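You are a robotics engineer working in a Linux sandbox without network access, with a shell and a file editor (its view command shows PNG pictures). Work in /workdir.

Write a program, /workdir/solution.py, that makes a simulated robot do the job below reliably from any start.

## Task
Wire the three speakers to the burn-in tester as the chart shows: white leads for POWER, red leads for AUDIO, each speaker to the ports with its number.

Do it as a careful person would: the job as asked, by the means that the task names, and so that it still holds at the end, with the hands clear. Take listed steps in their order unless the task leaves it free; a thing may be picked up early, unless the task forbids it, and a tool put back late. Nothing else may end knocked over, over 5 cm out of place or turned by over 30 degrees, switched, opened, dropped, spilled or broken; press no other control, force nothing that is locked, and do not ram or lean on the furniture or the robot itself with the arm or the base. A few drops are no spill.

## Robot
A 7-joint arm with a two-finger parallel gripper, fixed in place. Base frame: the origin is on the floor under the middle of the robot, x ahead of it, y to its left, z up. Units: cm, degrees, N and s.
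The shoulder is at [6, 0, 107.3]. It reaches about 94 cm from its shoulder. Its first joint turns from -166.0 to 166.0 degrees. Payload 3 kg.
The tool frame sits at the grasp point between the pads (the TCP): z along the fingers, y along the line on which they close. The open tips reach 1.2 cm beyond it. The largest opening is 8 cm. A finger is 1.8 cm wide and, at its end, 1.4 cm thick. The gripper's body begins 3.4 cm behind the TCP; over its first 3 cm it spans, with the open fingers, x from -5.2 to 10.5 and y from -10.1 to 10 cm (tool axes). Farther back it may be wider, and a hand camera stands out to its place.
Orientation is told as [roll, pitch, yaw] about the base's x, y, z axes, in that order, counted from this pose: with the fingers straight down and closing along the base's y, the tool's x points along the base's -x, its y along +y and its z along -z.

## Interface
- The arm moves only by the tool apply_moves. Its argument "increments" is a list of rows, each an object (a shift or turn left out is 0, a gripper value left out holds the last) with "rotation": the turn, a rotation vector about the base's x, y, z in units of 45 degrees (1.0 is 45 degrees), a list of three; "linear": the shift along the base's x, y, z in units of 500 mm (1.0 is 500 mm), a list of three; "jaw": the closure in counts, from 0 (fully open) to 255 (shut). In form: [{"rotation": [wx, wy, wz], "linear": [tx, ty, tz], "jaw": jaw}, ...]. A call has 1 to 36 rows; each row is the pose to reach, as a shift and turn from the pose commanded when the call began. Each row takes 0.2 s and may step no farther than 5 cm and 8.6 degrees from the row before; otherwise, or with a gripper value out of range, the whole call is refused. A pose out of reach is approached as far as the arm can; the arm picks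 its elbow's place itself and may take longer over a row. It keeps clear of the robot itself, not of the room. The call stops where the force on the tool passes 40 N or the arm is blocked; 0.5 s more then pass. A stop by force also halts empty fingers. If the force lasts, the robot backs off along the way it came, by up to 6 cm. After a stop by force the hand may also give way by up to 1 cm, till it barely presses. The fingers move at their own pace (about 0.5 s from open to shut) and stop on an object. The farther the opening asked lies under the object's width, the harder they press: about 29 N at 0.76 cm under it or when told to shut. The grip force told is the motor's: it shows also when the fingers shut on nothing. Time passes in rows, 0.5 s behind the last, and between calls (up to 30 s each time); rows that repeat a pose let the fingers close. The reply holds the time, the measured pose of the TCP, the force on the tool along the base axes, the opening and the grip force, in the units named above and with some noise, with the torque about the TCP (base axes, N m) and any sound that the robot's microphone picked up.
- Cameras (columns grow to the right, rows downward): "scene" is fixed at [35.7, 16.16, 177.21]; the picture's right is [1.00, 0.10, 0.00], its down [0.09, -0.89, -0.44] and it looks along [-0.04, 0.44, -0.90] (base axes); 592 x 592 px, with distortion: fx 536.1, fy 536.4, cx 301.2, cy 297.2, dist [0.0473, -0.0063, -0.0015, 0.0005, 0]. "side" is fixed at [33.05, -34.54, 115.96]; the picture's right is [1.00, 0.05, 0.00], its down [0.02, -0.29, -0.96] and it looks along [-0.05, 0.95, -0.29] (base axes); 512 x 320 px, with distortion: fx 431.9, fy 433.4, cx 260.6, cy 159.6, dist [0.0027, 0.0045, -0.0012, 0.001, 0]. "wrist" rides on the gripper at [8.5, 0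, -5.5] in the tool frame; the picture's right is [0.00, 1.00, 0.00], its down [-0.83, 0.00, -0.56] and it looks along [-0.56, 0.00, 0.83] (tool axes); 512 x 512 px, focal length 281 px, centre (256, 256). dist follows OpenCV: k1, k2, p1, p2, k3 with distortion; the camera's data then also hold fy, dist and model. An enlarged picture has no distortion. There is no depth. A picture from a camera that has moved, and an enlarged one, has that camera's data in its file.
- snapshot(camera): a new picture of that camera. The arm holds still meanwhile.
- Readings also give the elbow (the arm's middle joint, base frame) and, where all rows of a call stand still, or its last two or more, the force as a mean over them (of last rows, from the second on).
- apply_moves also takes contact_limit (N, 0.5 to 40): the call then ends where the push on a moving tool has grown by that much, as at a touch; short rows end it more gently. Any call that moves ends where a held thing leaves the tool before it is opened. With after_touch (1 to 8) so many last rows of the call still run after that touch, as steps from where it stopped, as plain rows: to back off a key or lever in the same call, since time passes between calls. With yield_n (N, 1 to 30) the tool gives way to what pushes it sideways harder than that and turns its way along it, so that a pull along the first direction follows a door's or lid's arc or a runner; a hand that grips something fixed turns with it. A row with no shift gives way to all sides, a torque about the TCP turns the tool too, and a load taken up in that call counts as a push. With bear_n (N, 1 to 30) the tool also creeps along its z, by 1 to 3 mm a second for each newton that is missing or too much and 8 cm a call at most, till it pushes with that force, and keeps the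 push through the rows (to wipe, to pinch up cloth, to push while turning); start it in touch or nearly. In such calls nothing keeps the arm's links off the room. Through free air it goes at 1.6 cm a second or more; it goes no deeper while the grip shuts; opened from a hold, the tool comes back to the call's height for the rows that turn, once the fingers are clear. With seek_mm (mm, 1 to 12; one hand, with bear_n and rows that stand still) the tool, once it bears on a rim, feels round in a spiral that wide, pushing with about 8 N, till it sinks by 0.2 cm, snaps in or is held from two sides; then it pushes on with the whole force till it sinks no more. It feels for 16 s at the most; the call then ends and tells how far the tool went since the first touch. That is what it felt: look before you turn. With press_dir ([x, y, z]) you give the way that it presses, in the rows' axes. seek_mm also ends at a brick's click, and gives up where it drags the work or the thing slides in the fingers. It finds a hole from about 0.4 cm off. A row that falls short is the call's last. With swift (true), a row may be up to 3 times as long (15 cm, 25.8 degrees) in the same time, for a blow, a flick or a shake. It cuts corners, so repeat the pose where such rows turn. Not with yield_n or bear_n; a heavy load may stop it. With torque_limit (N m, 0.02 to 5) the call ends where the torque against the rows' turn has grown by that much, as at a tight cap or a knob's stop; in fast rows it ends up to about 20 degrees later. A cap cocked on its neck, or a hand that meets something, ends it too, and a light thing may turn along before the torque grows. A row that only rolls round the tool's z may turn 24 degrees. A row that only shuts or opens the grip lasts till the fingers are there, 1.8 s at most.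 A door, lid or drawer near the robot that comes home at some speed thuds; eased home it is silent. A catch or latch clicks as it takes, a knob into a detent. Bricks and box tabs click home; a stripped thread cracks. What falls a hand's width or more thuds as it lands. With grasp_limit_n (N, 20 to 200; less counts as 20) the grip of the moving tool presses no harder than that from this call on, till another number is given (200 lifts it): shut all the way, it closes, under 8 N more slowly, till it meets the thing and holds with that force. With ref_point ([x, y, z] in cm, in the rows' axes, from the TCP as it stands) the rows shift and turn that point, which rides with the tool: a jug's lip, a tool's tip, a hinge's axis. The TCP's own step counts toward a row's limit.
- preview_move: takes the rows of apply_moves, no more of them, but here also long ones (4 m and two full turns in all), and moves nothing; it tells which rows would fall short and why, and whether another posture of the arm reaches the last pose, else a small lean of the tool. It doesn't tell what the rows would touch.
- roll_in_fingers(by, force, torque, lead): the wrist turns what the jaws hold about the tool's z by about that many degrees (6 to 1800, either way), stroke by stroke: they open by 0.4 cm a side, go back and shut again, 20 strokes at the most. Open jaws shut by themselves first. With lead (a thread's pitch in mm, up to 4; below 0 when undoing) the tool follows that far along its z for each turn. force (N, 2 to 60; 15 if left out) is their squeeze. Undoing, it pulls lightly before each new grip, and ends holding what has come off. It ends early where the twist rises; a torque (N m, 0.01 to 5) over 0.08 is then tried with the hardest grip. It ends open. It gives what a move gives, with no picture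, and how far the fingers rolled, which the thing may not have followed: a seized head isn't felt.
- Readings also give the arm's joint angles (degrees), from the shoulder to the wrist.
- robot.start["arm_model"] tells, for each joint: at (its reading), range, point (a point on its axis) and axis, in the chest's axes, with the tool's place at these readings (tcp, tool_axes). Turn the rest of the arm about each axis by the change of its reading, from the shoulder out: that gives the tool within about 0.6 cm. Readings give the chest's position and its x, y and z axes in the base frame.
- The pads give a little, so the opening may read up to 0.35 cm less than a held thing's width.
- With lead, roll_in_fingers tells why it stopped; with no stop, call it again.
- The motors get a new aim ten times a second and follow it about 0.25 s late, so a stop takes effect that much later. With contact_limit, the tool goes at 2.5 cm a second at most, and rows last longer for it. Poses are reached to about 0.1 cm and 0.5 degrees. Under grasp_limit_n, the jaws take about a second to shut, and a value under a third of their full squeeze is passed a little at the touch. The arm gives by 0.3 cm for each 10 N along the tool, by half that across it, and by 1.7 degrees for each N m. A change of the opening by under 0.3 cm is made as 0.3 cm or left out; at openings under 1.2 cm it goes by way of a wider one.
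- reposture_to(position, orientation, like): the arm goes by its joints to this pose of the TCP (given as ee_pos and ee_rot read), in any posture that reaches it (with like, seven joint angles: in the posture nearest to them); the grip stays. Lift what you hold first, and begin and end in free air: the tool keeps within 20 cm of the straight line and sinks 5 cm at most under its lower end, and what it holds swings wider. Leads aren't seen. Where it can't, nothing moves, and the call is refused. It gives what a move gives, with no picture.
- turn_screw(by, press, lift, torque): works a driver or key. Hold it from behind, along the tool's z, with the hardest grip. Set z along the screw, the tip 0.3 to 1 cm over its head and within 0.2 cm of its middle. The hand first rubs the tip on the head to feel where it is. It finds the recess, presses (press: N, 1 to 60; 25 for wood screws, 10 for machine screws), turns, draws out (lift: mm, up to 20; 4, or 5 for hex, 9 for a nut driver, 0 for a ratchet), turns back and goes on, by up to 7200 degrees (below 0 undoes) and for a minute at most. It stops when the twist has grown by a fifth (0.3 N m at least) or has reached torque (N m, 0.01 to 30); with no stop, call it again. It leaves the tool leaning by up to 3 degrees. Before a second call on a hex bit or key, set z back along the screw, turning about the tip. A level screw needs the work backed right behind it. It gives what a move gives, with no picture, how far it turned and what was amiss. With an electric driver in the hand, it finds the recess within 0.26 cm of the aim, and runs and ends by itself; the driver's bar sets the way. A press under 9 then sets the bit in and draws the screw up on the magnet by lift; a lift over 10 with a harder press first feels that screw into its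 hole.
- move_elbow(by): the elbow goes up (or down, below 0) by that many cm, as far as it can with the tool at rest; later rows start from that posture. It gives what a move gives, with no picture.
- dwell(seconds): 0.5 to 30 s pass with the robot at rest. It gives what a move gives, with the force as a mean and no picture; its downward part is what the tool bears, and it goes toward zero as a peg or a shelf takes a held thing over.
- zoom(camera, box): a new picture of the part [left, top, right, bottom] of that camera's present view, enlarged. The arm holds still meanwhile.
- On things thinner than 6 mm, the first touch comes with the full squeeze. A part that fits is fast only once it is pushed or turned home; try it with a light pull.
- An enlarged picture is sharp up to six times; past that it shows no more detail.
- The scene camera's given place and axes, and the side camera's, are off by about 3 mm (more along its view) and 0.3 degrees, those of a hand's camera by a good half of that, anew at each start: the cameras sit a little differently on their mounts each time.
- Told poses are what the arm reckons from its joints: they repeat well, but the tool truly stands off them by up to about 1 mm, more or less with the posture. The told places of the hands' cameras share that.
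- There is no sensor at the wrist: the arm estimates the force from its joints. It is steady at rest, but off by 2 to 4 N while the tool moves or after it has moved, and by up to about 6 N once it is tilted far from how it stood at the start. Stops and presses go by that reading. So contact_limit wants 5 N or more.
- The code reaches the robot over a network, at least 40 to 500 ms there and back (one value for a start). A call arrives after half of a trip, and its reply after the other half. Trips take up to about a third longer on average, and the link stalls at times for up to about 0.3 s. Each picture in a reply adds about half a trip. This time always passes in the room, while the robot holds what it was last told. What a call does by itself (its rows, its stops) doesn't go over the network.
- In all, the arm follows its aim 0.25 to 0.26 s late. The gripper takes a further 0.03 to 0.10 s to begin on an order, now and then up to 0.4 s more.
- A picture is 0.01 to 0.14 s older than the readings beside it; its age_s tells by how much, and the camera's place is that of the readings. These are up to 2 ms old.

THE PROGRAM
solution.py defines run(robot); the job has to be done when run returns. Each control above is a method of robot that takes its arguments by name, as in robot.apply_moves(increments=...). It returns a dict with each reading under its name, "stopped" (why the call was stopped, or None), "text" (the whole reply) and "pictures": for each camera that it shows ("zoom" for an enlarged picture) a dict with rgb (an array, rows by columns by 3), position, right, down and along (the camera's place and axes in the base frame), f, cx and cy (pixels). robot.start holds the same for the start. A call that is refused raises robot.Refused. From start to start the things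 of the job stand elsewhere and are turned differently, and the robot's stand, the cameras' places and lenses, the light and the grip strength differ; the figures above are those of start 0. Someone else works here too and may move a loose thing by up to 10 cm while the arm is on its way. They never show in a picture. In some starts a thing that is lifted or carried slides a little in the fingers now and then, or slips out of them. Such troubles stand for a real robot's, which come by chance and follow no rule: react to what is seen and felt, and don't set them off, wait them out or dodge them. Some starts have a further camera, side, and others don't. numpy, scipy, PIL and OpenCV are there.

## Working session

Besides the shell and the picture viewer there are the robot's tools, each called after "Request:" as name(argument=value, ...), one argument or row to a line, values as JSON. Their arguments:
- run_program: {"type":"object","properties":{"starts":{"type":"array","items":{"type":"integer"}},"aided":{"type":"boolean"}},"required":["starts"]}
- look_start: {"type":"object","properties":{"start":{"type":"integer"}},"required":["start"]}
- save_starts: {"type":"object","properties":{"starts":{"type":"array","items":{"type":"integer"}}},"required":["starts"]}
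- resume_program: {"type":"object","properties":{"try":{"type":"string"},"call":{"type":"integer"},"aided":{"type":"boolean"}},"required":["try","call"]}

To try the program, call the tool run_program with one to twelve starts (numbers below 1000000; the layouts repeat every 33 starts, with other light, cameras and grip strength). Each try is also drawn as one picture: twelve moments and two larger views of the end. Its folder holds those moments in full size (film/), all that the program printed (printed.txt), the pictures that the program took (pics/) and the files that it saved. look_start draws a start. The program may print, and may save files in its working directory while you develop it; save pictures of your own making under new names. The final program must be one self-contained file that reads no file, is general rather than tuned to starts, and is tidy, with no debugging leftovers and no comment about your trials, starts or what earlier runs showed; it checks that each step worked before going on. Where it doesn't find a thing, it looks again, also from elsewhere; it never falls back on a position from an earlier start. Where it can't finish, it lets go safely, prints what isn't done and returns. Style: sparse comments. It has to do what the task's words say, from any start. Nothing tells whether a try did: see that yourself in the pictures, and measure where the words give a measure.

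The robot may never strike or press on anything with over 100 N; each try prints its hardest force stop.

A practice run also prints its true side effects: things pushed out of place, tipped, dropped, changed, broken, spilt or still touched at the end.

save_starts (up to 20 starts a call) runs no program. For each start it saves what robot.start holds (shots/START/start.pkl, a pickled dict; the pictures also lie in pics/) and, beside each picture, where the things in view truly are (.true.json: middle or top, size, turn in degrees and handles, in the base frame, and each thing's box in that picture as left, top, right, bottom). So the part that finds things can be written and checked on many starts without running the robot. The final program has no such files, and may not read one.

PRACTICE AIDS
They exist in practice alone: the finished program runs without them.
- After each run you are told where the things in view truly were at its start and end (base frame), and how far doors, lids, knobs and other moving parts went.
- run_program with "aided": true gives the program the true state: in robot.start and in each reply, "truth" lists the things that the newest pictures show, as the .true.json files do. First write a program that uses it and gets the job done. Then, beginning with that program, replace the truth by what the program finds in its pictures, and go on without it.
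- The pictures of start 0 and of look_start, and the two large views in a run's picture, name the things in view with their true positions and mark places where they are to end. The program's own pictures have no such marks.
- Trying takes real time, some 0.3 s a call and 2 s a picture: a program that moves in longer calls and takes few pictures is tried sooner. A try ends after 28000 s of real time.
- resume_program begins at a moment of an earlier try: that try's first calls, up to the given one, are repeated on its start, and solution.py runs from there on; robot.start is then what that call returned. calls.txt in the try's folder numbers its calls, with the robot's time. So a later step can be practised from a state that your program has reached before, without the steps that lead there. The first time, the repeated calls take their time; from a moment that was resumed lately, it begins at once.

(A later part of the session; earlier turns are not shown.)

```bash
cd /workdir && ls && wc -l src/*.py dbg.py && cat build.sh dbg.py src/10_arm.py
```

```text
base.py
build.sh
dbg.py
dev.py
dv.py
e1.py
e2.py
e3.py
e4.py
e5.py
e6.py
exp.py
frames.pkl
kin.py
m1.py
m2.py
m3.py
m4.py
mont.py
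ov.py
pics
runs
shots
solution.py
src
start0
t1.py
v
w32.pkl
  118 src/10_arm.py
  180 src/20_view.py
   55 src/30_tester.py
  253 src/40_leads.py
  215 src/50_plan.py
  251 src/60_work.py
   25 dbg.py
 1097 total
#!/bin/sh
cd /workdir; cat src/*.py dbg.py "$@" > solution.py; python3 -c "import ast;ast.parse(open('/workdir/solution.py').read())"


import pickle, time, os
np.set_printoptions(precision=2,suppress=True,linewidth=200)
_n=[0]; _W=[None]
def _plain(x):
    if isinstance(x,Map): return None
    if isinstance(x,View): return dict(vars(x),rgb=cv2.imencode('.png',x.rgb)[1],_view=1)
    if isinstance(x,(Plug,End)): return {k:_plain(v) for k,v in vars(x).items()}
    if isinstance(x,(list,tuple)): return [_plain(v) for v in x]
    return x
def note(tag,*a):
    w=_W[0]; arm=w.arm; extra=None
    if tag in TRUTH:
        t=w.robot.snapshot(camera='wrist').get('truth')
        if t: extra=[(x['name'].split()[0],(vec(*x['centre'])-arm.origin)@arm.axes,wrap(x['yaw']-rotvec(arm.axes)[2]),x['tilt'],x.get('foot_top_z')) for x in t if 'plug' in x['name']]
    txt=[x for x in a if isinstance(x,(str,int,float,np.ndarray,np.number,np.bool_,dict,type(None)))]
    if tag=='survey': txt=['%s%s@%s:%.0f'%(e.plug.kind[0] if e.plug else '?','' if e.port is None else e.port,e.plug.at.round() if e.plug else '',e.margin) for e in a[1]]
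    if tag=='close': txt=[(p.at-a[2].at,round(p.heading-a[2].heading)) for p in a[3]]
    with open('log.txt','a') as f: print('%d t%.0f'%(_n[0],arm.reply['time_s']),tag,*[('%.2f'%x if isinstance(x,float) else x) for x in txt],file=f)
    with open('log.pkl','ab') as f: pickle.dump(dict(n=_n[0],tag=tag,a=_plain(a),p=arm.p,r=arm.r,q=arm.q,width=arm.width,truth=extra,origin=arm.origin,axes=arm.axes,done={k:set(v) for k,v in w.done.items()},mat_edge=w.mat_edge,shoulder=arm.kin.shoulder),f)
    _n[0]+=1
TRUTH=('close','held','pushed')
def run(robot):
    _W[0]=Wiring(robot); _W[0].work()
import itertools

import cv2
import numpy as np
from scipy import ndimage
from scipy.optimize import least_squares
from scipy.spatial import cKDTree
from scipy.spatial.transform import Rotation

X, Y, Z = np.eye(3)
DOWN = np.diag([-1.0, 1.0, -1.0])


class Trouble(Exception):
    """A step did not work."""


def vec(*a):
    return np.array(a, float)


def unit(a):
    return a / np.maximum(np.linalg.norm(a, axis=-1, keepdims=True), 1e-9)


def wrap(deg):
    return (deg + 180) % 360 - 180


def turn(axis, deg):
    """Rotation matrices about coordinate axis 0, 1 or 2."""
    a = np.radians(deg)
    m = np.zeros(np.shape(a) + (3, 3))
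    i, j = (axis + 1) % 3, (axis + 2) % 3
    m[..., axis, axis] = 1
    m[..., i, i] = m[..., j, j] = np.cos(a)
    m[..., j, i] = np.sin(a)
    m[..., i, j] = -np.sin(a)
    return m


def rotvec(m):
    return Rotation.from_matrix(m).as_rotvec(degrees=True)


def rotmat(v):
    return Rotation.from_rotvec(v, degrees=True).as_matrix()


# ---------------------------------------------------------------- kinematics

class Kinematics:
    UPPER, FORE, HAND = vec(8.25, 0, 31.6), vec(-8.25, 0, 38.4), vec(-8.8, 0, 20.7)

    def __init__(self, start):
        model = start["arm_model"]
        self.shoulder = vec(*start["chest position"]) + model["point"][1]
        self.low, self.high = np.array(model["range"], float).T

    def forward(self, q):
        """TCP, tool axes and Jacobian (cm and radians) for rows of joint angles."""
        r, p, points, axes = np.tile(np.eye(3), (len(q), 1, 1)), np.tile(self.shoulder, (len(q), 1)), [], []
        for i, link in enumerate((0 * X, 0 * X, self.UPPER, self.FORE, 0 * X, self.HAND, 0 * X)):
            points.append(p)
            axes.append(r[:, :, 2 - i % 2])
            r = r @ turn(2 - i % 2, q[:, i])
            p = p + r @ link
        axes = np.array(axes)
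        return p, r, np.concatenate([np.cross(axes, p - np.array(points)), 20 * axes], 2).transpose(1, 2, 0)

    def postures(self, p, r, step=3.0):
        """All joint angles within the ranges that reach a pose, sampled along the last joint."""
        q7 = np.arange(self.low[6], self.high[6], step)
        r6 = r @ turn(2, -q7)
        d = np.einsum("nji,nj->ni", r6, p - r6 @ self.HAND - self.shoulder)
        a, b = np.linalg.norm(self.UPPER), np.linalg.norm(self.FORE)
        straight = np.arctan2(self.UPPER[0], self.UPPER[2]) - np.arctan2(self.FORE[0], self.FORE[2])
        found = []
        with np.errstate(invalid="ignore", divide="ignore"):
            q4 = np.degrees(straight + np.arccos(((d * d).sum(1) - a * a - b * b) / (2 * a * b)))
            v = turn(1, -q4) @ self.UPPER + self.FORE
            for side in (1, -1):
                s5 = -d[:, 1] / v[:, 0]
                c5 = side * np.sqrt(1 - s5 * s5)
                q5 = np.degrees(np.arctan2(s5, c5))
                q6 = np.degrees(np.arctan2(v[:, 0] * c5, v[:, 2]) - np.arctan2(d[:, 0], d[:, 2]))
                q6 = wrap(q6 - 70) + 70
                r3 = r6 @ turn(1, -q6) @ turn(2, -q5) @ turn(1, -q4)
                for s in (1, -1):
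                    q1 = np.arctan2(s * r3[:, 1, 2], s * r3[:, 0, 2])
                    q3 = np.arctan2(s * r3[:, 2, 1], -s * r3[:, 2, 0])
                    q2 = s * np.arccos(r3[:, 2, 2])
                    found.append(np.c_[np.degrees(np.c_[q1, q2, q3]), q4, q5, q6, q7])
            q = np.concatenate(found)
            return q[((q > self.low) & (q < self.high)).all(1)]

    def strain(self, q):
        """How awkward postures are: near a limit or a singularity, or with the elbow low or far back."""
        room = np.minimum(q - self.low, self.high - q)
        x, y, z = (turn(2, q[:, 0]) @ turn(1, q[:, 1]) @ turn(2, q[:, 2]) @ self.UPPER).T
        agility = np.linalg.svd(self.forward(q)[2], compute_uv=False)[:, -1]
        behind = np.maximum(0, -x + 0.8 * np.maximum(y, 0) - 14) * (x < 6)
        return ((np.maximum(0, 20 - room) ** 2).sum(1) / 30 + (np.maximum(0, 16 - z) / 5) ** 2 + (32 - z) / 15
                + (behind / 2) ** 2 + np.maximum(0, 4.5 - agility) ** 2)

    def worst_strain(self, q, path):
        """The arm follows a path with the least joint motion; this is the worst that it meets on the way."""
        worst = self.strain(q)
        for goal, goal_r in path:
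            before = q
            for _ in range(3):
                p, r, jac = self.forward(q)
                miss = np.c_[goal - p, 20 * np.radians(rotvec(goal_r @ r.transpose(0, 2, 1)))]
                inverse = jac.transpose(0, 2, 1) @ np.linalg.inv(jac @ jac.transpose(0, 2, 1) + 0.05 * np.eye(6))
                q = q + np.clip(np.degrees((inverse @ miss[..., None])[..., 0]), -15, 15)
            jerk = np.maximum(0, np.abs(q - before).max(1) - 15)
            worst = np.maximum(worst, self.strain(q) + jerk + 100 * (np.linalg.norm(miss, axis=1) > 0.3))
        return worst
```

```bash
cd /workdir && cat src/20_view.py src/30_tester.py
```

```text
# ---------------------------------------------------------------- cameras

class View:
    """A picture with its camera: place p, and axes (right, down, along) as columns of r."""

    def __init__(self, data):
        self.rgb = data["rgb"]
        self.p = vec(*data["position"])
        u, _, v = np.linalg.svd(np.c_[data["right"], data["down"], data["along"]])
        self.r = u @ v
        self.f, self.c = data["f"], vec(data["cx"], data["cy"])
        self.lens = np.array([[self.f, 0, self.c[0]], [0, data.get("fy", self.f), self.c[1]], [0, 0, 1]])
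        self.dist = np.array(data.get("dist", [0] * 5), float)

    def pixel(self, points):
        q = (np.asarray(points) - self.p) @ self.r
        return q[..., :2] / np.maximum(q[..., 2:], 1e-3) * self.f + self.c

    def ray(self, pixels):
        pixels = np.asarray(pixels, float)
        n = cv2.undistortPoints(pixels.reshape(-1, 1, 2), self.lens, self.dist).reshape(-1, 2)
        return (np.c_[n, np.ones(len(n))] @ self.r.T).reshape(pixels.shape[:-1] + (3,))

    def hit(self, pixels, axis, level):
        """Where the rays of pixels meet the plane on which a coordinate has this level."""
        ray = self.ray(pixels)
        return self.p + ray * ((level - self.p[axis]) / ray[..., axis])[..., None]

    def shows(self, points, margin=0):
        uv = self.pixel(points)
        return ((uv > margin) & (uv < vec(*self.rgb.shape[1::-1]) - 1 - margin)).all(-1)

    def sample(self, points, image=None):
        uv = self.pixel(points).astype(np.float32)
        image = self.rgb if image is None else image
        return cv2.remap(image, uv[..., 0], uv[..., 1], cv2.INTER_LINEAR, borderMode=cv2.BORDER_REPLICATE)


def grid(origin, a, b, span_a, span_b, step):
    """Points of a plane, rows along b and columns along a."""
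    s, t = (np.arange(lo, hi + step / 2, step) for lo, hi in (span_a, span_b))
    return origin + s[None, :, None] * a + t[:, None, None] * b


# ---------------------------------------------------------------- the arm

def hand(heading, lean):
    """Tool axes with the camera behind the fingers, which lean forward along the heading."""
    return turn(2, 90 + heading) @ turn(1, -lean) @ DOWN


def between(p0, r0, p1, r1, step=4.5, swing=8.0):
    w = rotvec(r1 @ r0.T)
    n = max(1, int(np.ceil(max(np.linalg.norm(p1 - p0) / step, np.linalg.norm(w) / swing))))
    return [(p0 + (p1 - p0) * k / n, rotmat(w * k / n) @ r0) for k in range(1, n + 1)]


def route(stops):
    return [pose for a, b in zip(stops, stops[1:]) for pose in between(*a, *b)]


class Arm:
    """The robot, with all poses in a working frame that can be set."""

    def __init__(self, robot):
        self.robot, self.kin = robot, Kinematics(robot.start)
        self.origin, self.axes = np.zeros(3), np.eye(3)
        self.mount_shift, self.mount_turn = np.zeros(3), np.eye(3)
        self.read(robot.start)
        self.wrist = View(robot.start["pictures"]["wrist"])

    def read(self, reply):
        self.reply = reply
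        self.p = (vec(*reply["ee_pos"]) - self.origin) @ self.axes
        self.r = self.axes.T @ Rotation.from_euler("xyz", reply["ee_rot"], degrees=True).as_matrix() @ DOWN
        self.q, self.width = vec(*reply["joint angles"]), reply["grip_width"]
        self.force = vec(*reply["force"]) @ self.axes
        self.stopped = reply["stopped"]

    def shift_frame(self, origin, yaw):
        self.origin, self.axes = self.origin + self.axes @ origin, self.axes @ turn(2, yaw)
        self.read(self.reply)

    def in_base(self, p, r):
        return self.origin + self.axes @ p, self.axes @ r

    def rows(self, path, gap=None):
        rows = [{"linear": list(self.axes @ (p - self.p) / 50),
                 "rotation": list(self.axes @ rotvec(r @ self.r.T) / 45)} for p, r in path]
        for row in rows if gap is not None else ():
            row["jaw"] = int(np.clip(round(255 * (1 - gap / 8.1)), 0, 255))
        return rows

    def run(self, path, gap=None, **options):
        self.read(self.robot.apply_moves(increments=self.rows(path, gap), **options))

    def line(self, p, r=None, gap=None, step=4.5, rest=1, **options):
        path = between(self.p, self.r, p, self.r if r is None else r, step)
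        self.run(path + path[-1:] * rest, gap, **options)

    def go(self, *stops, gap=None):
        """Moves through free air, and makes sure of getting there."""
        path = route([(self.p, self.r), *stops])
        while path:
            start, part, path = (self.p, self.r), path[:34], path[34:]
            self.run(between(*start, *part[0])[:-1] + part + part[-1:] * (not path), gap)
            if self.stopped or np.linalg.norm(self.p - part[-1][0]) > 1 or np.linalg.norm(rotvec(self.r @ part[-1][1].T)) > 3:
                raise Trouble("the arm did not get where it was sent")

    def best_posture(self, stops):
        """Strain and joint angles of the posture to begin these stops in."""
        q = self.kin.postures(*self.in_base(*stops[0]))
        if not len(q):
            return np.inf, None
        far = np.abs(q - self.q).max(1) / 150
        order = np.argsort(self.kin.strain(q) + far)[:60]
        strain = self.kin.worst_strain(q[order], [self.in_base(*pose) for pose in route(stops)])
        best = (strain + far[order]).argmin()
        return strain[best], q[order[best]]

    def grip(self, gap):
        self.line(self.p, gap=gap)

    def repose(self, p, r, like):
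        p, r = self.in_base(p, r)
        angles = Rotation.from_matrix(r @ DOWN).as_euler("xyz", degrees=True)
        try:
            self.read(self.robot.reposture_to(position=list(p), orientation=list(angles), like=list(like)))
        except self.robot.Refused as refusal:
            raise Trouble(str(refusal)) from refusal
        if self.stopped:
            raise Trouble("the arm was stopped on its way")

    def view(self, data):
        view = View(data)
        view.p = (view.p + view.r @ self.mount_shift - self.origin) @ self.axes
        view.r = self.axes.T @ view.r @ self.mount_turn
        return view

    def photo(self):
        return self.view(self.robot.snapshot(camera="wrist")["pictures"]["wrist"])

    def zoom_pixel(self, centre, times):
        size = self.wrist.rgb.shape[0]
        half = int(size / times / 2)
        x, y = (int(v) for v in np.clip(centre, half, size - half))
        return self.view(self.robot.zoom(camera="wrist", box=[x - half, y - half, x + half, y + half])["pictures"]["zoom"])

    def zoom(self, point, times):
        q = ((point - self.p) @ self.r - EYE[0]) @ EYE[1]
        return self.zoom_pixel(q[:2] / q[2] * self.wrist.f + self.wrist.c, times)


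PAD_CORNER = vec(1.04, 0.81, -0.76)
EYE = vec(8.5, 0, -5.55), np.c_[Y, -0.827 * X - 0.5622 * Z, -0.5622 * X + 0.827 * Z]


def pad_corner(view, side):
    """Pixel of the pointed outer corner of a dark finger pad."""
    value = cv2.GaussianBlur(view.rgb.max(2).astype(np.float32), (0, 0), 1)
    pad = np.median(value[200:320, 200:312])
    _, labels, stats, _ = cv2.connectedComponentsWithStats((value < 1.45 * pad + 8).astype(np.uint8))
    rows, cols = np.nonzero(labels[170:400] == 1 + stats[1:, 4].argmax())
    tip = cols * side >= (cols * side).max() - 1
    return vec((cols * side).max() * side, 170 + rows[tip].mean())


def fit_mount(sights):
    """Shift and turn of the hand camera off its told place, from pad corners at known openings."""
    def misses(x):
        out = []
        for view, side, width in sights:
            corner = PAD_CORNER * vec(1, side, 1) + side * width / 2 * Y
            q = ((corner - EYE[0]) @ EYE[1] - x[:3]) @ turn(2, x[3])
            out += list(q[:2] / q[2] * view.f + view.c - pad_corner(view, side))
        return out
    fit = least_squares(misses, np.zeros(4))
    return fit.x[:3], turn(2, fit.x[3]), np.abs(fit.fun).max()


# ---------------------------------------------------------------- the tester
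# Its frame: x to the right along its face, y into it, z up from the mat.

def find_buttons(view, level):
    """The tester's origin and yaw from the row of three orange buttons, or None."""
    hsv = cv2.cvtColor(view.rgb, cv2.COLOR_RGB2HSV)
    mask = cv2.inRange(hsv, (8, 140, 110), (19, 255, 255))
    count, _, stats, centres = cv2.connectedComponentsWithStats(mask)
    blobs = [i for i in np.argsort(-stats[:, 4])[:25] if i and stats[i, 4] > 8]
    best = None
    for a, b, c in itertools.permutations([view.hit(centres[i], 2, level + 15.3) for i in blobs], 3):
        miss = abs(np.linalg.norm(a - c) - 22.4) + np.linalg.norm(a + c - 2 * b)
        right = unit(c - a)
        inward = np.cross(Z, right)
        if inward @ (b - view.p) > -25 and miss < 3 and (best is None or miss < best[0]) and inward @ b > 0:
            best = miss, b + 1.7 * right - 2.6 * inward - 15.3 * Z, np.degrees(np.arctan2(right[1], right[0]))
    return best and best[1:]


HOLE = {"wide": (1.3, 0.55), "slim": (0.95, 0.38), "red": (0.45, 0.45)}
LOW, HIGH = 3.0, 9.8
TESTER_PORTS = [("wide", vec(x, 0, LOW)) for x in (-13.1, -8.5, -3.9)] + [("red", vec(x, 0, LOW)) for x in (3.9, 8.5, 13.1)]
SPEAKERS = (-11.2, 0.0, 11.2)


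def find_hole(view, kind, guess, reach):
    """The middle of a port on the face's plane near the guess, and how well it matches."""
    step, rim = 0.02, 0.06
    half = vec(*HOLE[kind]) / 2 + rim
    span = np.round((half + 0.14) / step) * step
    xz = np.abs(grid(0 * X, X, Z, (-span[0], span[0]), (-span[1], span[1]), step)[..., ::2])
    outside = np.linalg.norm(xz, axis=2) - half[0] if kind == "red" else (xz - half).max(2)
    pattern = np.clip(outside / 0.04 + 0.5, 0, 1).astype(np.float32)
    wide = span + reach
    red = view.sample(grid(guess, X, Z, (-wide[0], wide[0]), (-wide[1], wide[1]), step))[..., 0].astype(np.float32)
    label = np.percentile(red, 75)
    _, score, _, at = cv2.minMaxLoc(cv2.matchTemplate(np.clip(red, 0.6 * label, 0.92 * label), pattern, cv2.TM_CCOEFF_NORMED))
    return guess + vec(at[0] * step - reach, 0, at[1] * step - reach), score


def fit_tester(views):
    """Shift and yaw of the tester against the working frame, from its six ports."""
    sights = []
    for view, (kind, port) in itertools.product(views, TESTER_PORTS):
        if view.shows(port, 45):
            place, score = find_hole(view, kind, port, 1.0)
            if score > 0.75:
                sights.append((view, port, view.pixel(place)))
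    if len({port[0] for _, port, _ in sights}) < 4:
        raise Trouble("the tester's ports are not in sight")
    fit = least_squares(lambda x: np.concatenate([v.pixel(x[:3] + turn(2, x[3]) @ port) - uv for v, port, uv in sights]),
                        np.zeros(4), loss="soft_l1")
    return fit.x[:3], fit.x[3], np.median(np.abs(fit.fun))
```

```bash
cd /workdir && cat src/40_leads.py src/50_plan.py
```

```text
# ---------------------------------------------------------------- seeing the leads

BODY, NECK, CABLE = 2.6, 1.0, 26.0
WIDTH = {"wide": 1.6, "slim": 1.2, "red": 1.04}
THICK = {"wide": 0.9, "slim": 0.8, "red": 1.04}
TIP = {"wide": 0.9, "slim": 0.65, "red": 1.4}
COLOUR = {"wide": "white", "slim": "white", "red": "red"}


def blur(image, sigma):
    return cv2.GaussianBlur(image.astype(np.float32), (0, 0), sigma)


def ramp(value, zero, one):
    return np.clip((value - zero) / (one - zero), 0, 1).astype(np.float32)


def disc(radius):
    return cv2.getStructuringElement(cv2.MORPH_ELLIPSE, (2 * int(radius) + 1,) * 2)


def direction(heading):
    a = np.radians(heading)
    return np.stack([-np.sin(a), np.cos(a)], -1)


def heading_of(d):
    return np.degrees(np.arctan2(-d[..., 0], d[..., 1]))


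def placed(at, heading, local):
    """Points given as (ahead, to the left) of poses on the mat."""
    d = direction(heading)[..., None, :]
    return np.asarray(at)[..., None, :] + local[:, :1] * d + local[:, 1:] * d[..., ::-1] * vec(-1, 1)


def patch(along, across):
    return np.array(list(itertools.product(along, across)), float)


class Plug:
    """A plug on the mat; at is the middle of its body."""

    def __init__(self, kind, at, heading, score=0.0):
        self.kind, self.at, self.heading, self.score = kind, np.asarray(at, float), float(wrap(heading)), score

    def point(self, forward):
        return self.at + forward * direction(self.heading)


class Map:
    """Pictures from one place, laid out on the mat, with how white and how red each spot is."""

    def __init__(self, views, span_x, span_y, step, mat_edge=None, level=0.45):
        self.corner, self.step, self.eye, self.level = vec(span_x[0], span_y[0]), step, views[0].p, level
        points = grid(level * Z, X, Y, span_x, span_y, step)
        self.x, self.y = points[..., 0], points[..., 1]
        self.rgb, mat = np.zeros(points.shape, np.float32), np.ones(points.shape, np.float32)
        self.seen = np.zeros(self.x.shape, bool)
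        for view in views:
            rgb, inside = view.sample(points).astype(np.float32), view.shows(points, 1)
            self.rgb[inside], mat[inside] = rgb[inside], self.mat_colour(rgb, inside)[inside]
            self.seen |= inside
        r, g, b = blur(self.rgb, 0.04 / step).transpose(2, 0, 1) + 1
        self.bare = (r / b < 1.3 * mat[..., 0] / mat[..., 2]) & self.seen
        self.mat_edge = self.find_edges() if mat_edge is None else mat_edge
        self.shade = {"white": (g / mat[..., 1] - 1) / (np.minimum(2.0, 250 / mat[..., 1]) - 1), "red": (r - g) / mat[..., 1]}
        self.shade["white"] *= ramp(r / b, 0.6, 0.8)
        rim = self.y[:, 0] < self.mat_edge[1] + 0.1
        if rim.any():
            usual = np.median(b[rim & (self.y[:, 0] > self.mat_edge[1] - 1.6)], axis=0) if (rim & (self.y[:, 0] > self.mat_edge[1] - 1.6)).any() else b[0]
            usual = ndimage.median_filter(usual, int(7 / step), mode="mirror")
            self.shade["white"][rim] = (b[rim] - usual) / np.maximum(np.minimum(0.3 * usual, 252 - usual), 12)
        self.ink = {"white": ramp(self.shade["white"], 0.2, 0.7), "red": ramp((r - g) / (r + g), 0.12, 0.4)}
        face = self.seen_at(np.array([[-17.2, 0, 0], [17.2, 0, 0], [19.7, 4, 0], [17.2, 0, 6], [16.5, 0, 17], [17, 14, 17],
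                                      [-17, 14, 17], [-16.5, 0, 17], [-17.2, 0, 6], [-19.7, 4, 0]]))
        away = cv2.fillConvexPoly(np.zeros(self.x.shape, np.uint8), cv2.convexHull(self.cell(face).astype(np.int32)), 1) > 0
        away |= ~self.seen | (self.x < self.mat_edge[0] + 0.15) | (self.y < self.mat_edge[1] - 1.9)
        solid = ~self.bare & ~away & (self.y > self.mat_edge[1])
        self.solid = cv2.morphologyEx(solid.astype(np.uint8), cv2.MORPH_OPEN, disc(2.0 / step))
        away |= cv2.dilate(self.solid, np.ones((int(0.9 / step),) * 2, np.uint8)) > 0
        for colour in self.ink:
            self.ink[colour][away] = 0
            self.shade[colour] = np.where(away, 0, np.maximum(self.shade[colour], 0)).astype(np.float32)
        self.hidden = away.astype(np.float32)
        self.leads = np.maximum(self.ink["white"], self.ink["red"])

    def mat_colour(self, rgb, inside):
        """The colour of the bare mat about each spot."""
        blue = (inside & (rgb[..., 2] > 1.4 * rgb[..., 0]) & (rgb[..., 2] > 50)).astype(np.float32)
        size = np.maximum((vec(*blue.shape[::-1]) * self.step * 2).astype(int), 2)
        weight, total = (blur(cv2.resize(a, size, interpolation=cv2.INTER_AREA), 4) for a in (blue, rgb * blue[..., None]))
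        mean = (rgb * blue[..., None]).sum((0, 1)) / max(blue.sum(), 1) + 1
        return cv2.resize(((total + 1e-3 * mean) / (weight[..., None] + 1e-3)).astype(np.float32), blue.shape[::-1])

    def find_edges(self):
        rows = self.bare[:, (self.x[0] > -30) & (self.x[0] < 40)].mean(1) > 0.3
        cols = self.bare[(self.y[:, 0] > -20) & (self.y[:, 0] < 0)].mean(0) > 0.3
        return vec(self.x[0, cols.argmax()], self.y[rows.argmax(), 0])

    def seen_at(self, points):
        """Where points in space show in the map."""
        return (self.eye + (points - self.eye) * (self.eye[2] - self.level) / (self.eye[2] - points[..., 2:]))[..., :2]

    def cell(self, xy):
        return (xy - self.corner) / self.step

    def read(self, image, xy):
        c = self.cell(xy)
        return ndimage.map_coordinates(image, [c[..., 1], c[..., 0]], order=1, mode="constant")

    def plug_score(self, kind, at, heading):
        ink, half, tip = self.ink[COLOUR[kind]], WIDTH[kind] / 2, BODY / 2 + TIP[kind]

        def mean(along, across):
            return self.read(ink, placed(at, heading, patch(along, across))).mean(-1)
        length = np.linspace(-1.05, 1.05, 5)
        flanks = np.stack([mean(length, [s * (half + 0.3)]) for s in (1, -1)])
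        shoulders = np.stack([mean([-2.0, -2.4], [s * max(half - 0.1, 0.55)]) for s in (1, -1)])
        beyond = mean([1.75, 2.2] if kind == "red" else [tip + 0.35, tip + 0.8], [-0.25, 0, 0.25])
        return (mean(length, [0.14 - half, half - 0.14]) + 0.5 * mean(length, [0]) + 0.5 * mean([-1.7, -2.1, -2.5, -2.9], [0]) - 1
                - 0.3 * flanks.min(0) - 0.2 * flanks.mean(0) - 0.2 * shoulders.min(0) - 0.1 * shoulders.mean(0) - 0.35 * beyond)

    def polish(self, kind, at, heading):
        moves = np.array(list(itertools.product((0, -1, 1), repeat=3)))
        for size in (0.2, 0.2, 0.1, 0.1, 0.05):
            ats, headings = at + size * moves[:, :2], heading + 25 * size * moves[:, 2]
            scores = self.plug_score(kind, ats, headings)
            near = np.exp((scores - scores.max()) / 0.02)
            at, heading = near @ ats / near.sum(), near @ headings / near.sum()
        return Plug(kind, at, heading, float(self.plug_score(kind, at[None], vec(heading))[0]))

    def plugs(self, kinds):
        """The plugs of these kinds, all of one colour, the clearest first."""
        every = max(1, int(round(0.24 / self.step)))
        thick = blur(self.ink[COLOUR[kinds[0]]], 0.3 / self.step)[::every, ::every] > 0.66
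        ats = np.c_[self.x[::every, ::every][thick], self.y[::every, ::every][thick]]
        headings, found = np.arange(0, 360, 12.0), []
        for kind in kinds if len(ats) else ():
            scores = self.plug_score(kind, ats[:, None], headings[None])
            for _ in range(14):
                i, j = np.unravel_index(scores.argmax(), scores.shape)
                if scores[i, j] < 0.35:
                    break
                found.append(self.polish(kind, ats[i], headings[j]))
                scores[np.linalg.norm(ats - ats[i], axis=1) < 0.9] = 0
        kept = []
        for plug in sorted(found, key=lambda p: -p.score):
            axis = placed(plug.at, plug.heading, patch([-1, 0, 1], [0]))
            if plug.score > 0.5 and all(cKDTree(placed(k.at, k.heading, patch(np.linspace(-1.5, 1.3, 8), [0]))).query(axis)[0].min() > 0.7 for k in kept):
                kept.append(plug)
        return kept

    def breadth(self, plug):
        across = np.arange(-1.1, 1.11, 0.05)
        cuts = self.read(self.shade["white"], placed(plug.at, plug.heading, patch(np.linspace(-0.8, 0.8, 7), across)))
        cuts = cuts.reshape(7, -1)
        return float(np.median(ramp(cuts / max(np.percentile(cuts, 75), 0.1), 0.6, 0.9).sum(1)) * 0.05)

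    def trace(self, colour, start, heading, ends):
        """Follows a cable for its whole length; gives its best course and the best one to each of the plugs."""
        pace, bends = 0.5, vec(0, -6, 6, -13, 13, -22, 22, -34, 34)
        cover = np.maximum(self.ink[colour], np.maximum(0.75 * self.leads, 0.7 * self.hidden))
        fan = patch([0], [-0.3, -0.15, 0, 0.15, 0.3])
        at = np.repeat(placed(start, heading, fan), 5, 0)
        way = heading + np.tile(vec(-24, -12, 0, 12, 24), 5)
        cost, history, arrivals = np.zeros(25), [(at, None)], {}

        def course(n, i):
            points = []
            for places, parents in history[n::-1]:
                points.append(places[i])
                i = i if parents is None else parents[i]
            return np.array(points[::-1])
        for n in range(1, int((CABLE + 3.5) / pace)):
            parent = np.repeat(np.arange(len(at)), len(bends))
            bend = np.tile(bends, len(at))
            way = way[parent] + bend
            at = at[parent] + pace * direction(way)
            middle, left, right = self.read(self.shade[colour], placed(at, way, patch([0], [0, 0.26, -0.26]))).T
            ridge = ramp((middle - np.maximum(left, right)) / np.maximum(middle, 0.3), -0.15, 0.25)
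            gap = 1 - self.read(cover, placed(at, way, patch([-0.25, 0], [0]))).mean(1)
            cost = cost[parent] + 2.5 * gap + 0.25 * (1 - ridge) + (bend / 20) ** 2
            order = np.argsort(cost)
            order = order[cost[order] < cost[order[0]] + 12]
            key = np.round(np.c_[at / 0.18, way % 360 / 11]).astype(np.int64)[order] @ [10 ** 6, 10 ** 2, 1]
            keep = order[np.sort(np.unique(key, return_index=True)[1])[:400]]
            at, way, cost = at[keep], way[keep], cost[keep]
            history.append((at, parent[keep]))
            if n == int(CABLE / pace):
                loose_end = course(n, 0)
            for j, plug in enumerate(ends if n * pace > CABLE - 3.5 else ()):
                forward, aside = ((plug.point(-BODY / 2 - NECK) - at) @ np.c_[direction(plug.heading), direction(plug.heading + 90)]).T
                length = n * pace + forward
                total = (cost * CABLE / (n * pace) + (np.maximum(abs(length - CABLE) - 0.6, 0) / 0.6) ** 2 + (aside / 0.3) ** 2
                         + (wrap(way - plug.heading) / 35) ** 2 + 99 * (abs(forward) > 0.3))
                i = total.argmin()
                if total[i] < min(30, arrivals.get(j, (30,))[0]):
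                    arrivals[j] = total[i], course(n, i), length[i]
        return loose_end, arrivals


class End:
    """A free plug with its cable; port is the tester's port that holds the other end, if one does."""

    def __init__(self, plug, cable, port, mate, margin):
        self.plug, self.cable, self.port, self.mate, self.margin = plug, cable, port, mate, margin


def find_ends(survey, colour, ports, loose):
    """Pairs the plugs of one colour with the ports in use, and so many loose leads' plugs with each other."""
    plugs = survey.plugs(["wide", "slim"] if colour == "white" else ["red"])[:len(ports) + 2 * loose + 2]
    slimness = [ramp(survey.breadth(p), 1.55, 1.2) if colour == "white" else 0.0 for p in plugs]
    roots = [(survey.seen_at(TESTER_PORTS[i][1] - (BODY + NECK) * Y), 180.0) for i in ports]
    roots += [(p.point(-BODY / 2 - NECK), p.heading + 180) for p in plugs]
    traces = [survey.trace(colour, at, heading, plugs) for at, heading in roots]
    first = len(ports)

    def link(a, b):
        tries = [traces[a][1].get(b - first)] + [traces[b][1].get(a - first)] * (a >= first)
        cost = min([t[0] for t in tries if t], default=99)
        if colour == "white":
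            cost += 4 * (1 - (slimness[b - first] if a < first else abs(slimness[a - first] - slimness[b - first])))
        return cost

    def pairings(rest, spare):
        if not rest:
            yield 0.0, {}
            return
        a = rest[0]
        for cost, pairs in pairings(rest[1:], spare):
            yield cost + (20 if a < first else 3 + 10 * ramp(plugs[a - first].score, 0.5, 0.9)), pairs
        for b in rest[1:]:
            if b >= first and (a < first or spare) and link(a, b) < 30:
                for cost, pairs in pairings([n for n in rest[1:] if n != b], spare - (a >= first)):
                    yield cost + link(a, b), {a: b, b: a, **pairs}
    ranked = sorted(pairings(list(range(len(roots))), loose), key=lambda t: t[0])
    best, pairs = ranked[0]
    ends = []
    for a, plug in enumerate(plugs, first):
        b = pairs.get(a)
        if b is None:
            if plug.score > 0.8:
                ends.append(End(plug, traces[a][0], None, None, 0.0))
            continue
        margin = min(c for c, other in ranked if min(other.get(a, -1), first) != min(b, first)) - best
        cable = traces[b][1][a - first][1][::-1] if a - first in traces[b][1] else traces[a][1][b - first][1]
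        if colour == "white":
            plug.kind = "slim" if b < first or survey.breadth(plug) < survey.breadth(plugs[b - first]) else "wide"
        ends.append(End(plug, cable, ports[b] if b < first else None, None if b < first else plugs[b - first], margin))
    return ends + [End(None, traces[a][0][::-1], ports[a], None, 0.0) for a in range(first) if a not in pairs]


# ---------------------------------------------------------------- planning

HIGH_ABOVE, HOVER = 27.0, 12.0
PICK = {"tester": (32.0, 2.4), "speaker": (20.0, 2.0)}  # lean of the hand; grasp point behind the plug's front
PLUG_IN_LEAN = {"tester": 34.0, "speaker": 20.0}
EASY = 14.0

HAND_POINTS = np.array(
    [(x, y, z) for x, z in ((-2.0, -3.4), (2.0, -3.4), (-2.8, -8), (2.8, -8)) for y in np.linspace(-10.3, 10.3, 15)]
    + [(x, y, z) for x, z in ((-5.3, -4.55), (-3.6, -4.55), (-5.3, -8.2), (7.55, -6.35), (9.7, -5.05), (11.1, -7.0), (5.5, -9))
       for y in (-1.3, 1.3)]
    + [(5 * np.cos(a), 5 * np.sin(a), z) for a in np.arange(0, 6.2, np.pi / 4) for z in (-11, -18)]
    + [(x, s * y, z) for x in (-1, 1) for s in (-1, 1) for y, z in ((2.7, 1.2), (3.9, -2.3))])


def tip_height(lean):
    """Height of the TCP when the finger tips touch the mat."""
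    a = np.radians(lean)
    return 1.2 * np.cos(a) + 0.85 * np.sin(a)


def raised(xy, z):
    return np.concatenate([xy, np.full(np.shape(xy)[:-1] + (1,), z)], -1)


class Room:
    """Heights of what stands on the bench, with a margin round it."""
    CORNER, STEP = vec(-70, -70), 0.5

    def __init__(self, survey, plugged):
        x, y = self.CORNER[:, None, None] + self.STEP * np.mgrid[:240, :320][::-1]
        self.height = np.zeros(x.shape, np.float32)
        xy = np.stack([x, y], -1)
        solid = survey.read(survey.solid.astype(np.float32), xy) > 0.5
        red = survey.read(survey.rgb[..., 0] / (survey.rgb[..., 1] + 1), xy) > 1.6
        labels, count = ndimage.label(solid)
        for i in range(1, count + 1):
            self.height[labels == i] = 4.5 if red[labels == i].mean() > 0.5 else 10
        blocks = [(0, 19.8, 2, 10, 1.5), (0, 17.1, 0, 12, 6.2), (0, 16.6, 0, 8, 16.4), (0, 32, 11.5, 60, 70), (0, 99, 22, 60, 70),
                  (75, 25.5, -26, 60, 12)] + [(p[0], 0.8, -4, 0, p[2] + 0.4) for p in plugged]
        for middle, half, near, far, top in blocks:
            self.height = np.maximum(self.height, top * ((abs(x - middle) <= half) & (y >= near) & (y <= far)))
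        self.height = cv2.dilate(self.height.astype(np.float32), disc(1))
        self.height[self.height > 0] += 0.3

    def top(self, xy):
        i = np.clip(np.round((xy - self.CORNER) / self.STEP).astype(int), 0, np.array(self.height.shape[::-1]) - 1)
        return self.height[i[..., 1], i[..., 0]]

    def hits(self, p, r):
        points = p[..., None, :] + HAND_POINTS @ np.swapaxes(r, -1, -2)
        top = self.top(points[..., :2])
        return ((top > 0) & (points[..., 2] < top)).any(-1)

    def blocks(self, stops):
        path = [stops[0]] + [pose for a, b in zip(stops, stops[1:]) for pose in between(*a, *b, 1.5, 4)]
        return self.hits(np.array([p for p, _ in path]), np.array([r for _, r in path])).any()


def grasp_pose(at, heading, side):
    lean, back = PICK[side]
    return raised(at + (BODY / 2 - back) * direction(heading), tip_height(lean)), hand(heading, lean)


def crowding(survey, plug):
    """How much of other leads lies on or by a plug, where the fingers would come down."""
    half = WIDTH[plug.kind] / 2
    fingers = patch(np.arange(-1.9, 0.3, 0.1), [s * (half + d) for s in (1, -1) for d in np.arange(0.45, 2.0, 0.1)])
    flanks = patch(np.arange(0.3, 1.3 + TIP[plug.kind], 0.1), [s * (half + d) for s in (1, -1) for d in (0.45, 0.6)])
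    other = survey.ink["white" if plug.kind == "red" else "red"]
    on_top = survey.read(other, placed(plug.at, plug.heading, patch(np.arange(-2, 1.0, 0.1), np.arange(-half, half, 0.1))))
    beside = survey.read(survey.leads, placed(plug.at, plug.heading, np.r_[fingers, flanks]))
    return ((beside > 0.6).sum() + (on_top > 0.6).sum()) * 0.01


def carry_stops(p, r, heading, side, port, speaker):
    """From lifting a plug to showing it to the camera in front of a speaker's black face."""
    lean = PLUG_IN_LEAN[side]
    clear = min(p[1], -12.5)
    show = vec(speaker + np.copysign(2.5, port[0] - speaker), -7.0, 13.9 if side == "tester" else 14.6)
    turned = vec(np.clip(p[0], port[0] - 8, port[0] + 8), max(clear, -15.0), 10.5)
    stops = [(p + 2.5 * Z, r)]
    if p[1] > clear + 1:
        stops.append((vec(p[0], clear, 6.5), r))
    if abs(heading) > 100:
        stops.append(((stops[-1][0] + turned) / 2, hand(heading / 2, lean)))
    return stops + [(turned, hand(0, lean)), (show, hand(0, lean))]


class Job:
    """Taking one plug to one port."""

    def __init__(self, end, side, index, port, speaker):
        self.end, self.side, self.index, self.port, self.speaker = end, side, index, port, speaker
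        self.posture = None

    def stops(self, plug):
        p, r = grasp_pose(plug.at, plug.heading, self.side)
        carry = carry_stops(p, r, plug.heading, self.side, self.port, self.speaker)
        return [(raised(p[:2], HIGH_ABOVE), r), (p, r)] + carry

    def plan(self, arm, room):
        """The strain on the arm; infinite if the hand would hit something."""
        stops = self.stops(self.end.plug)
        if room.blocks(stops[:-1]):
            return np.inf
        r = stops[-1][1]
        stops += [(self.port + vec(0, -6, 0), r), (self.port + vec(0, -2, 1), r), (vec(self.port[0], -10, HIGH_ABOVE), r)]
        strain, self.posture = arm.best_posture(stops)
        return strain


class Goodness:
    """How far a plug's pose lies inside (above 0) or outside the poses from which it can be taken, in cm."""

    def __init__(self, arm, room, survey, side):
        self.corner, self.step = vec(-46, -34, -180), vec(1.5, 1.5, 10)
        x, y, heading = self.corner[:, None, None, None] + self.step[:, None, None, None] * np.mgrid[:66, :31, :36]
        p, r = grasp_pose(np.stack([x, y], -1), heading, side)
        wrist = p - Kinematics.HAND[2] * r[..., 2] - (arm.kin.shoulder - arm.origin) @ arm.axes
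        bearing = heading - heading_of(wrist)
        good = (~room.hits(p, r) & (np.linalg.norm(wrist, axis=-1) < 74) & (bearing > -125) & (abs(heading) < 140)
                & (x > survey.mat_edge[0] + 2) & (y > survey.mat_edge[1]))
        depth = [ndimage.distance_transform_edt(m, sampling=(1.5, 1.5, 1.2)) for m in (good, ~good)]
        self.depth = depth[0] - depth[1]

    def __call__(self, at, heading):
        index = (np.concatenate([at, wrap(heading)[..., None]], -1) - self.corner) / self.step
        return ndimage.map_coordinates(self.depth, np.moveaxis(index, -1, 0), order=1, mode="nearest")


def resample(line, step):
    along = np.r_[0, np.cumsum(np.linalg.norm(np.diff(line, axis=0), axis=1))]
    marks = np.arange(0, along[-1], step)
    return np.c_[np.interp(marks, along, line[:, 0]), np.interp(marks, along, line[:, 1])]


def dragged(chain, held, heading, goals, swings):
    """Roughly where the links of a lead, 1 cm apart, end up when one of them is moved to each of the goals."""
    chains = np.tile(chain, (len(goals), 1, 1))
    for part in np.linspace(0, 1, 13)[1:]:
        chains[:, held] = chain[held] + part * (goals - chain[held])
        for way, links in ((0, range(held - 1, -1, -1)), (180, range(held + 1, len(chain)))):
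            last, course = chains[:, held], heading + way + part * swings
            for i in links:
                limit = 0 if i < 3 or i > len(chain) - 4 else 3 + min(abs(i - held), 5) * 2
                course = course + np.clip(wrap(heading_of(chains[:, i] - last) - course), -limit, limit)
                last = chains[:, i] = last + direction(course)
    return chains


class Shift:
    """Moving a lead by its cable or plug, so that a plug can be taken."""

    def __init__(self, cost, at, heading, lean, gap, goal, swing):
        self.cost, self.at, self.heading, self.lean, self.gap, self.goal, self.swing = cost, at, heading, lean, gap, goal, swing
        self.posture = None

    def stops(self):
        low, r0, r1 = tip_height(self.lean), hand(self.heading, self.lean), hand(self.heading + self.swing, self.lean)
        half = (raised((self.at + self.goal) / 2, low + 3), hand(self.heading + self.swing / 2, self.lean))
        return [(raised(self.at, HIGH_ABOVE), r0), (raised(self.at, low), r0), (raised(self.at, low + 2.5), r0), half,
                (raised(self.goal, low + 2.5), r1), (raised(self.goal, low + 0.5), r1), (raised(self.goal, HIGH_ABOVE), r1)]


def shifts(survey, room, goodness, end, anchors, failures):
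    """Ways to move this end's lead, with what they promise."""
    line = end.cable if end.plug is None else np.r_[[end.plug.at], end.cable]
    chain = resample(line if end.mate is None else np.r_[line, [end.mate.at]], 1.0)
    own = cKDTree(resample(chain, 0.2))
    inked = np.c_[survey.x[::2, ::2].ravel(), survey.y[::2, ::2].ravel()][survey.leads[::2, ::2].ravel() > 0.6]
    plugs = [p for p in (end.plug, end.mate) if p]
    others = inked[own.query(inked)[0] > 0.45]
    for plug in plugs:
        local = (others - plug.at) @ np.c_[direction(plug.heading), direction(plug.heading + 90)]
        others = others[(abs(local[:, 0] - 0.3) > 2.7) | (abs(local[:, 1]) > WIDTH[plug.kind] / 2 + 0.35)]
    others = cKDTree(np.r_[others, [[999, 999]]])
    steps = np.array([d * direction(a) for d in (4, 8, 13, 19) for a in range(0, 360, 20)])
    found = []
    for held in [0] * (end.plug is not None) + [4, 5, 6, 8, 11, 14, 17, 20, 23, 26]:
        at = chain[held]
        if held and survey.read(survey.leads, at[None])[0] < 0.5 or at[1] < survey.mat_edge[1] - 1:
            continue
        if anchors and len(chain) - held < 9:
            continue
        course = heading_of(chain[max(held - 1, 0)] - chain[held + 1])
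        holds = []
        for flip, askew, lean in itertools.product((0, 180), (0, 25, -25, 45, -45), (0, 15)):
            gap = (WIDTH[end.plug.kind] if held == 0 else 0.4) + 1.4 + abs(askew) / 22
            heading = wrap(course + flip + askew)
            feet = placed(at, heading, patch((-0.8, 0, 0.8), np.linspace(-gap / 2 - 1.3, gap / 2 + 1.3, 9)))
            if not room.hits(raised(at, tip_height(lean)), hand(heading, lean)) and (held or abs(askew) < 30):
                holds.append((abs(askew) / 20 + lean / 30 + 5 * (others.query(feet)[0].min() < 0.35), heading, lean, gap, askew))
        if not holds:
            continue
        goals, swings = np.repeat(at + steps, 7, 0), np.tile(vec(0, 25, -25, 50, -50, 80, -80), len(steps))
        chains = dragged(chain, held, course, goals, swings)
        plug_at, plug_heading = chains[:, 0], heading_of(chains[:, 0] - chains[:, 2])
        doubt = 0.25 * held
        cost = np.maximum(0, 3.5 + doubt - goodness(plug_at, plug_heading)) + 0.5 * doubt
        cost += 1.5 * np.maximum(0, 3 - others.query(chains[:, :3])[0].min(1)) + 0.04 * (others.query(chains)[0] < 1).sum(1)
        cost += 0.06 * np.linalg.norm(goals - at, axis=1) + abs(swings) / 80
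        cost += 0.15 * np.maximum(0, np.linalg.norm(chain[0] - chain[-1]) - np.linalg.norm(chains[:, 0] - chains[:, -1], axis=1))
        loose = chains[:, :held + 1] if anchors else chains
        cost += 0.6 * np.maximum(0, survey.mat_edge + 1.5 - loose).sum((1, 2)) + 0.4 * (room.top(loose) > 0).sum(1)
        cost += 99 * (goals < survey.mat_edge + 1.5).any(1) + 3 * sum(np.linalg.norm(at - f) < 2.5 for f in failures)
        for anchor in anchors:
            reach = max(len(chain) - held - 3.0, np.linalg.norm(at - anchor) - 0.5)
            cost += 99 * (np.linalg.norm(goals - anchor, axis=1) > reach)
        for extra, heading, lean, gap, askew in sorted(holds)[:5]:
            total = cost + extra + 99 * room.hits(raised(goals, tip_height(lean)), hand(heading + swings - askew, lean))
            found += [Shift(total[i], at, heading, lean, gap, goals[i], swings[i] - askew) for i in np.argsort(total)[:4] if total[i] < 90]
    return found
```

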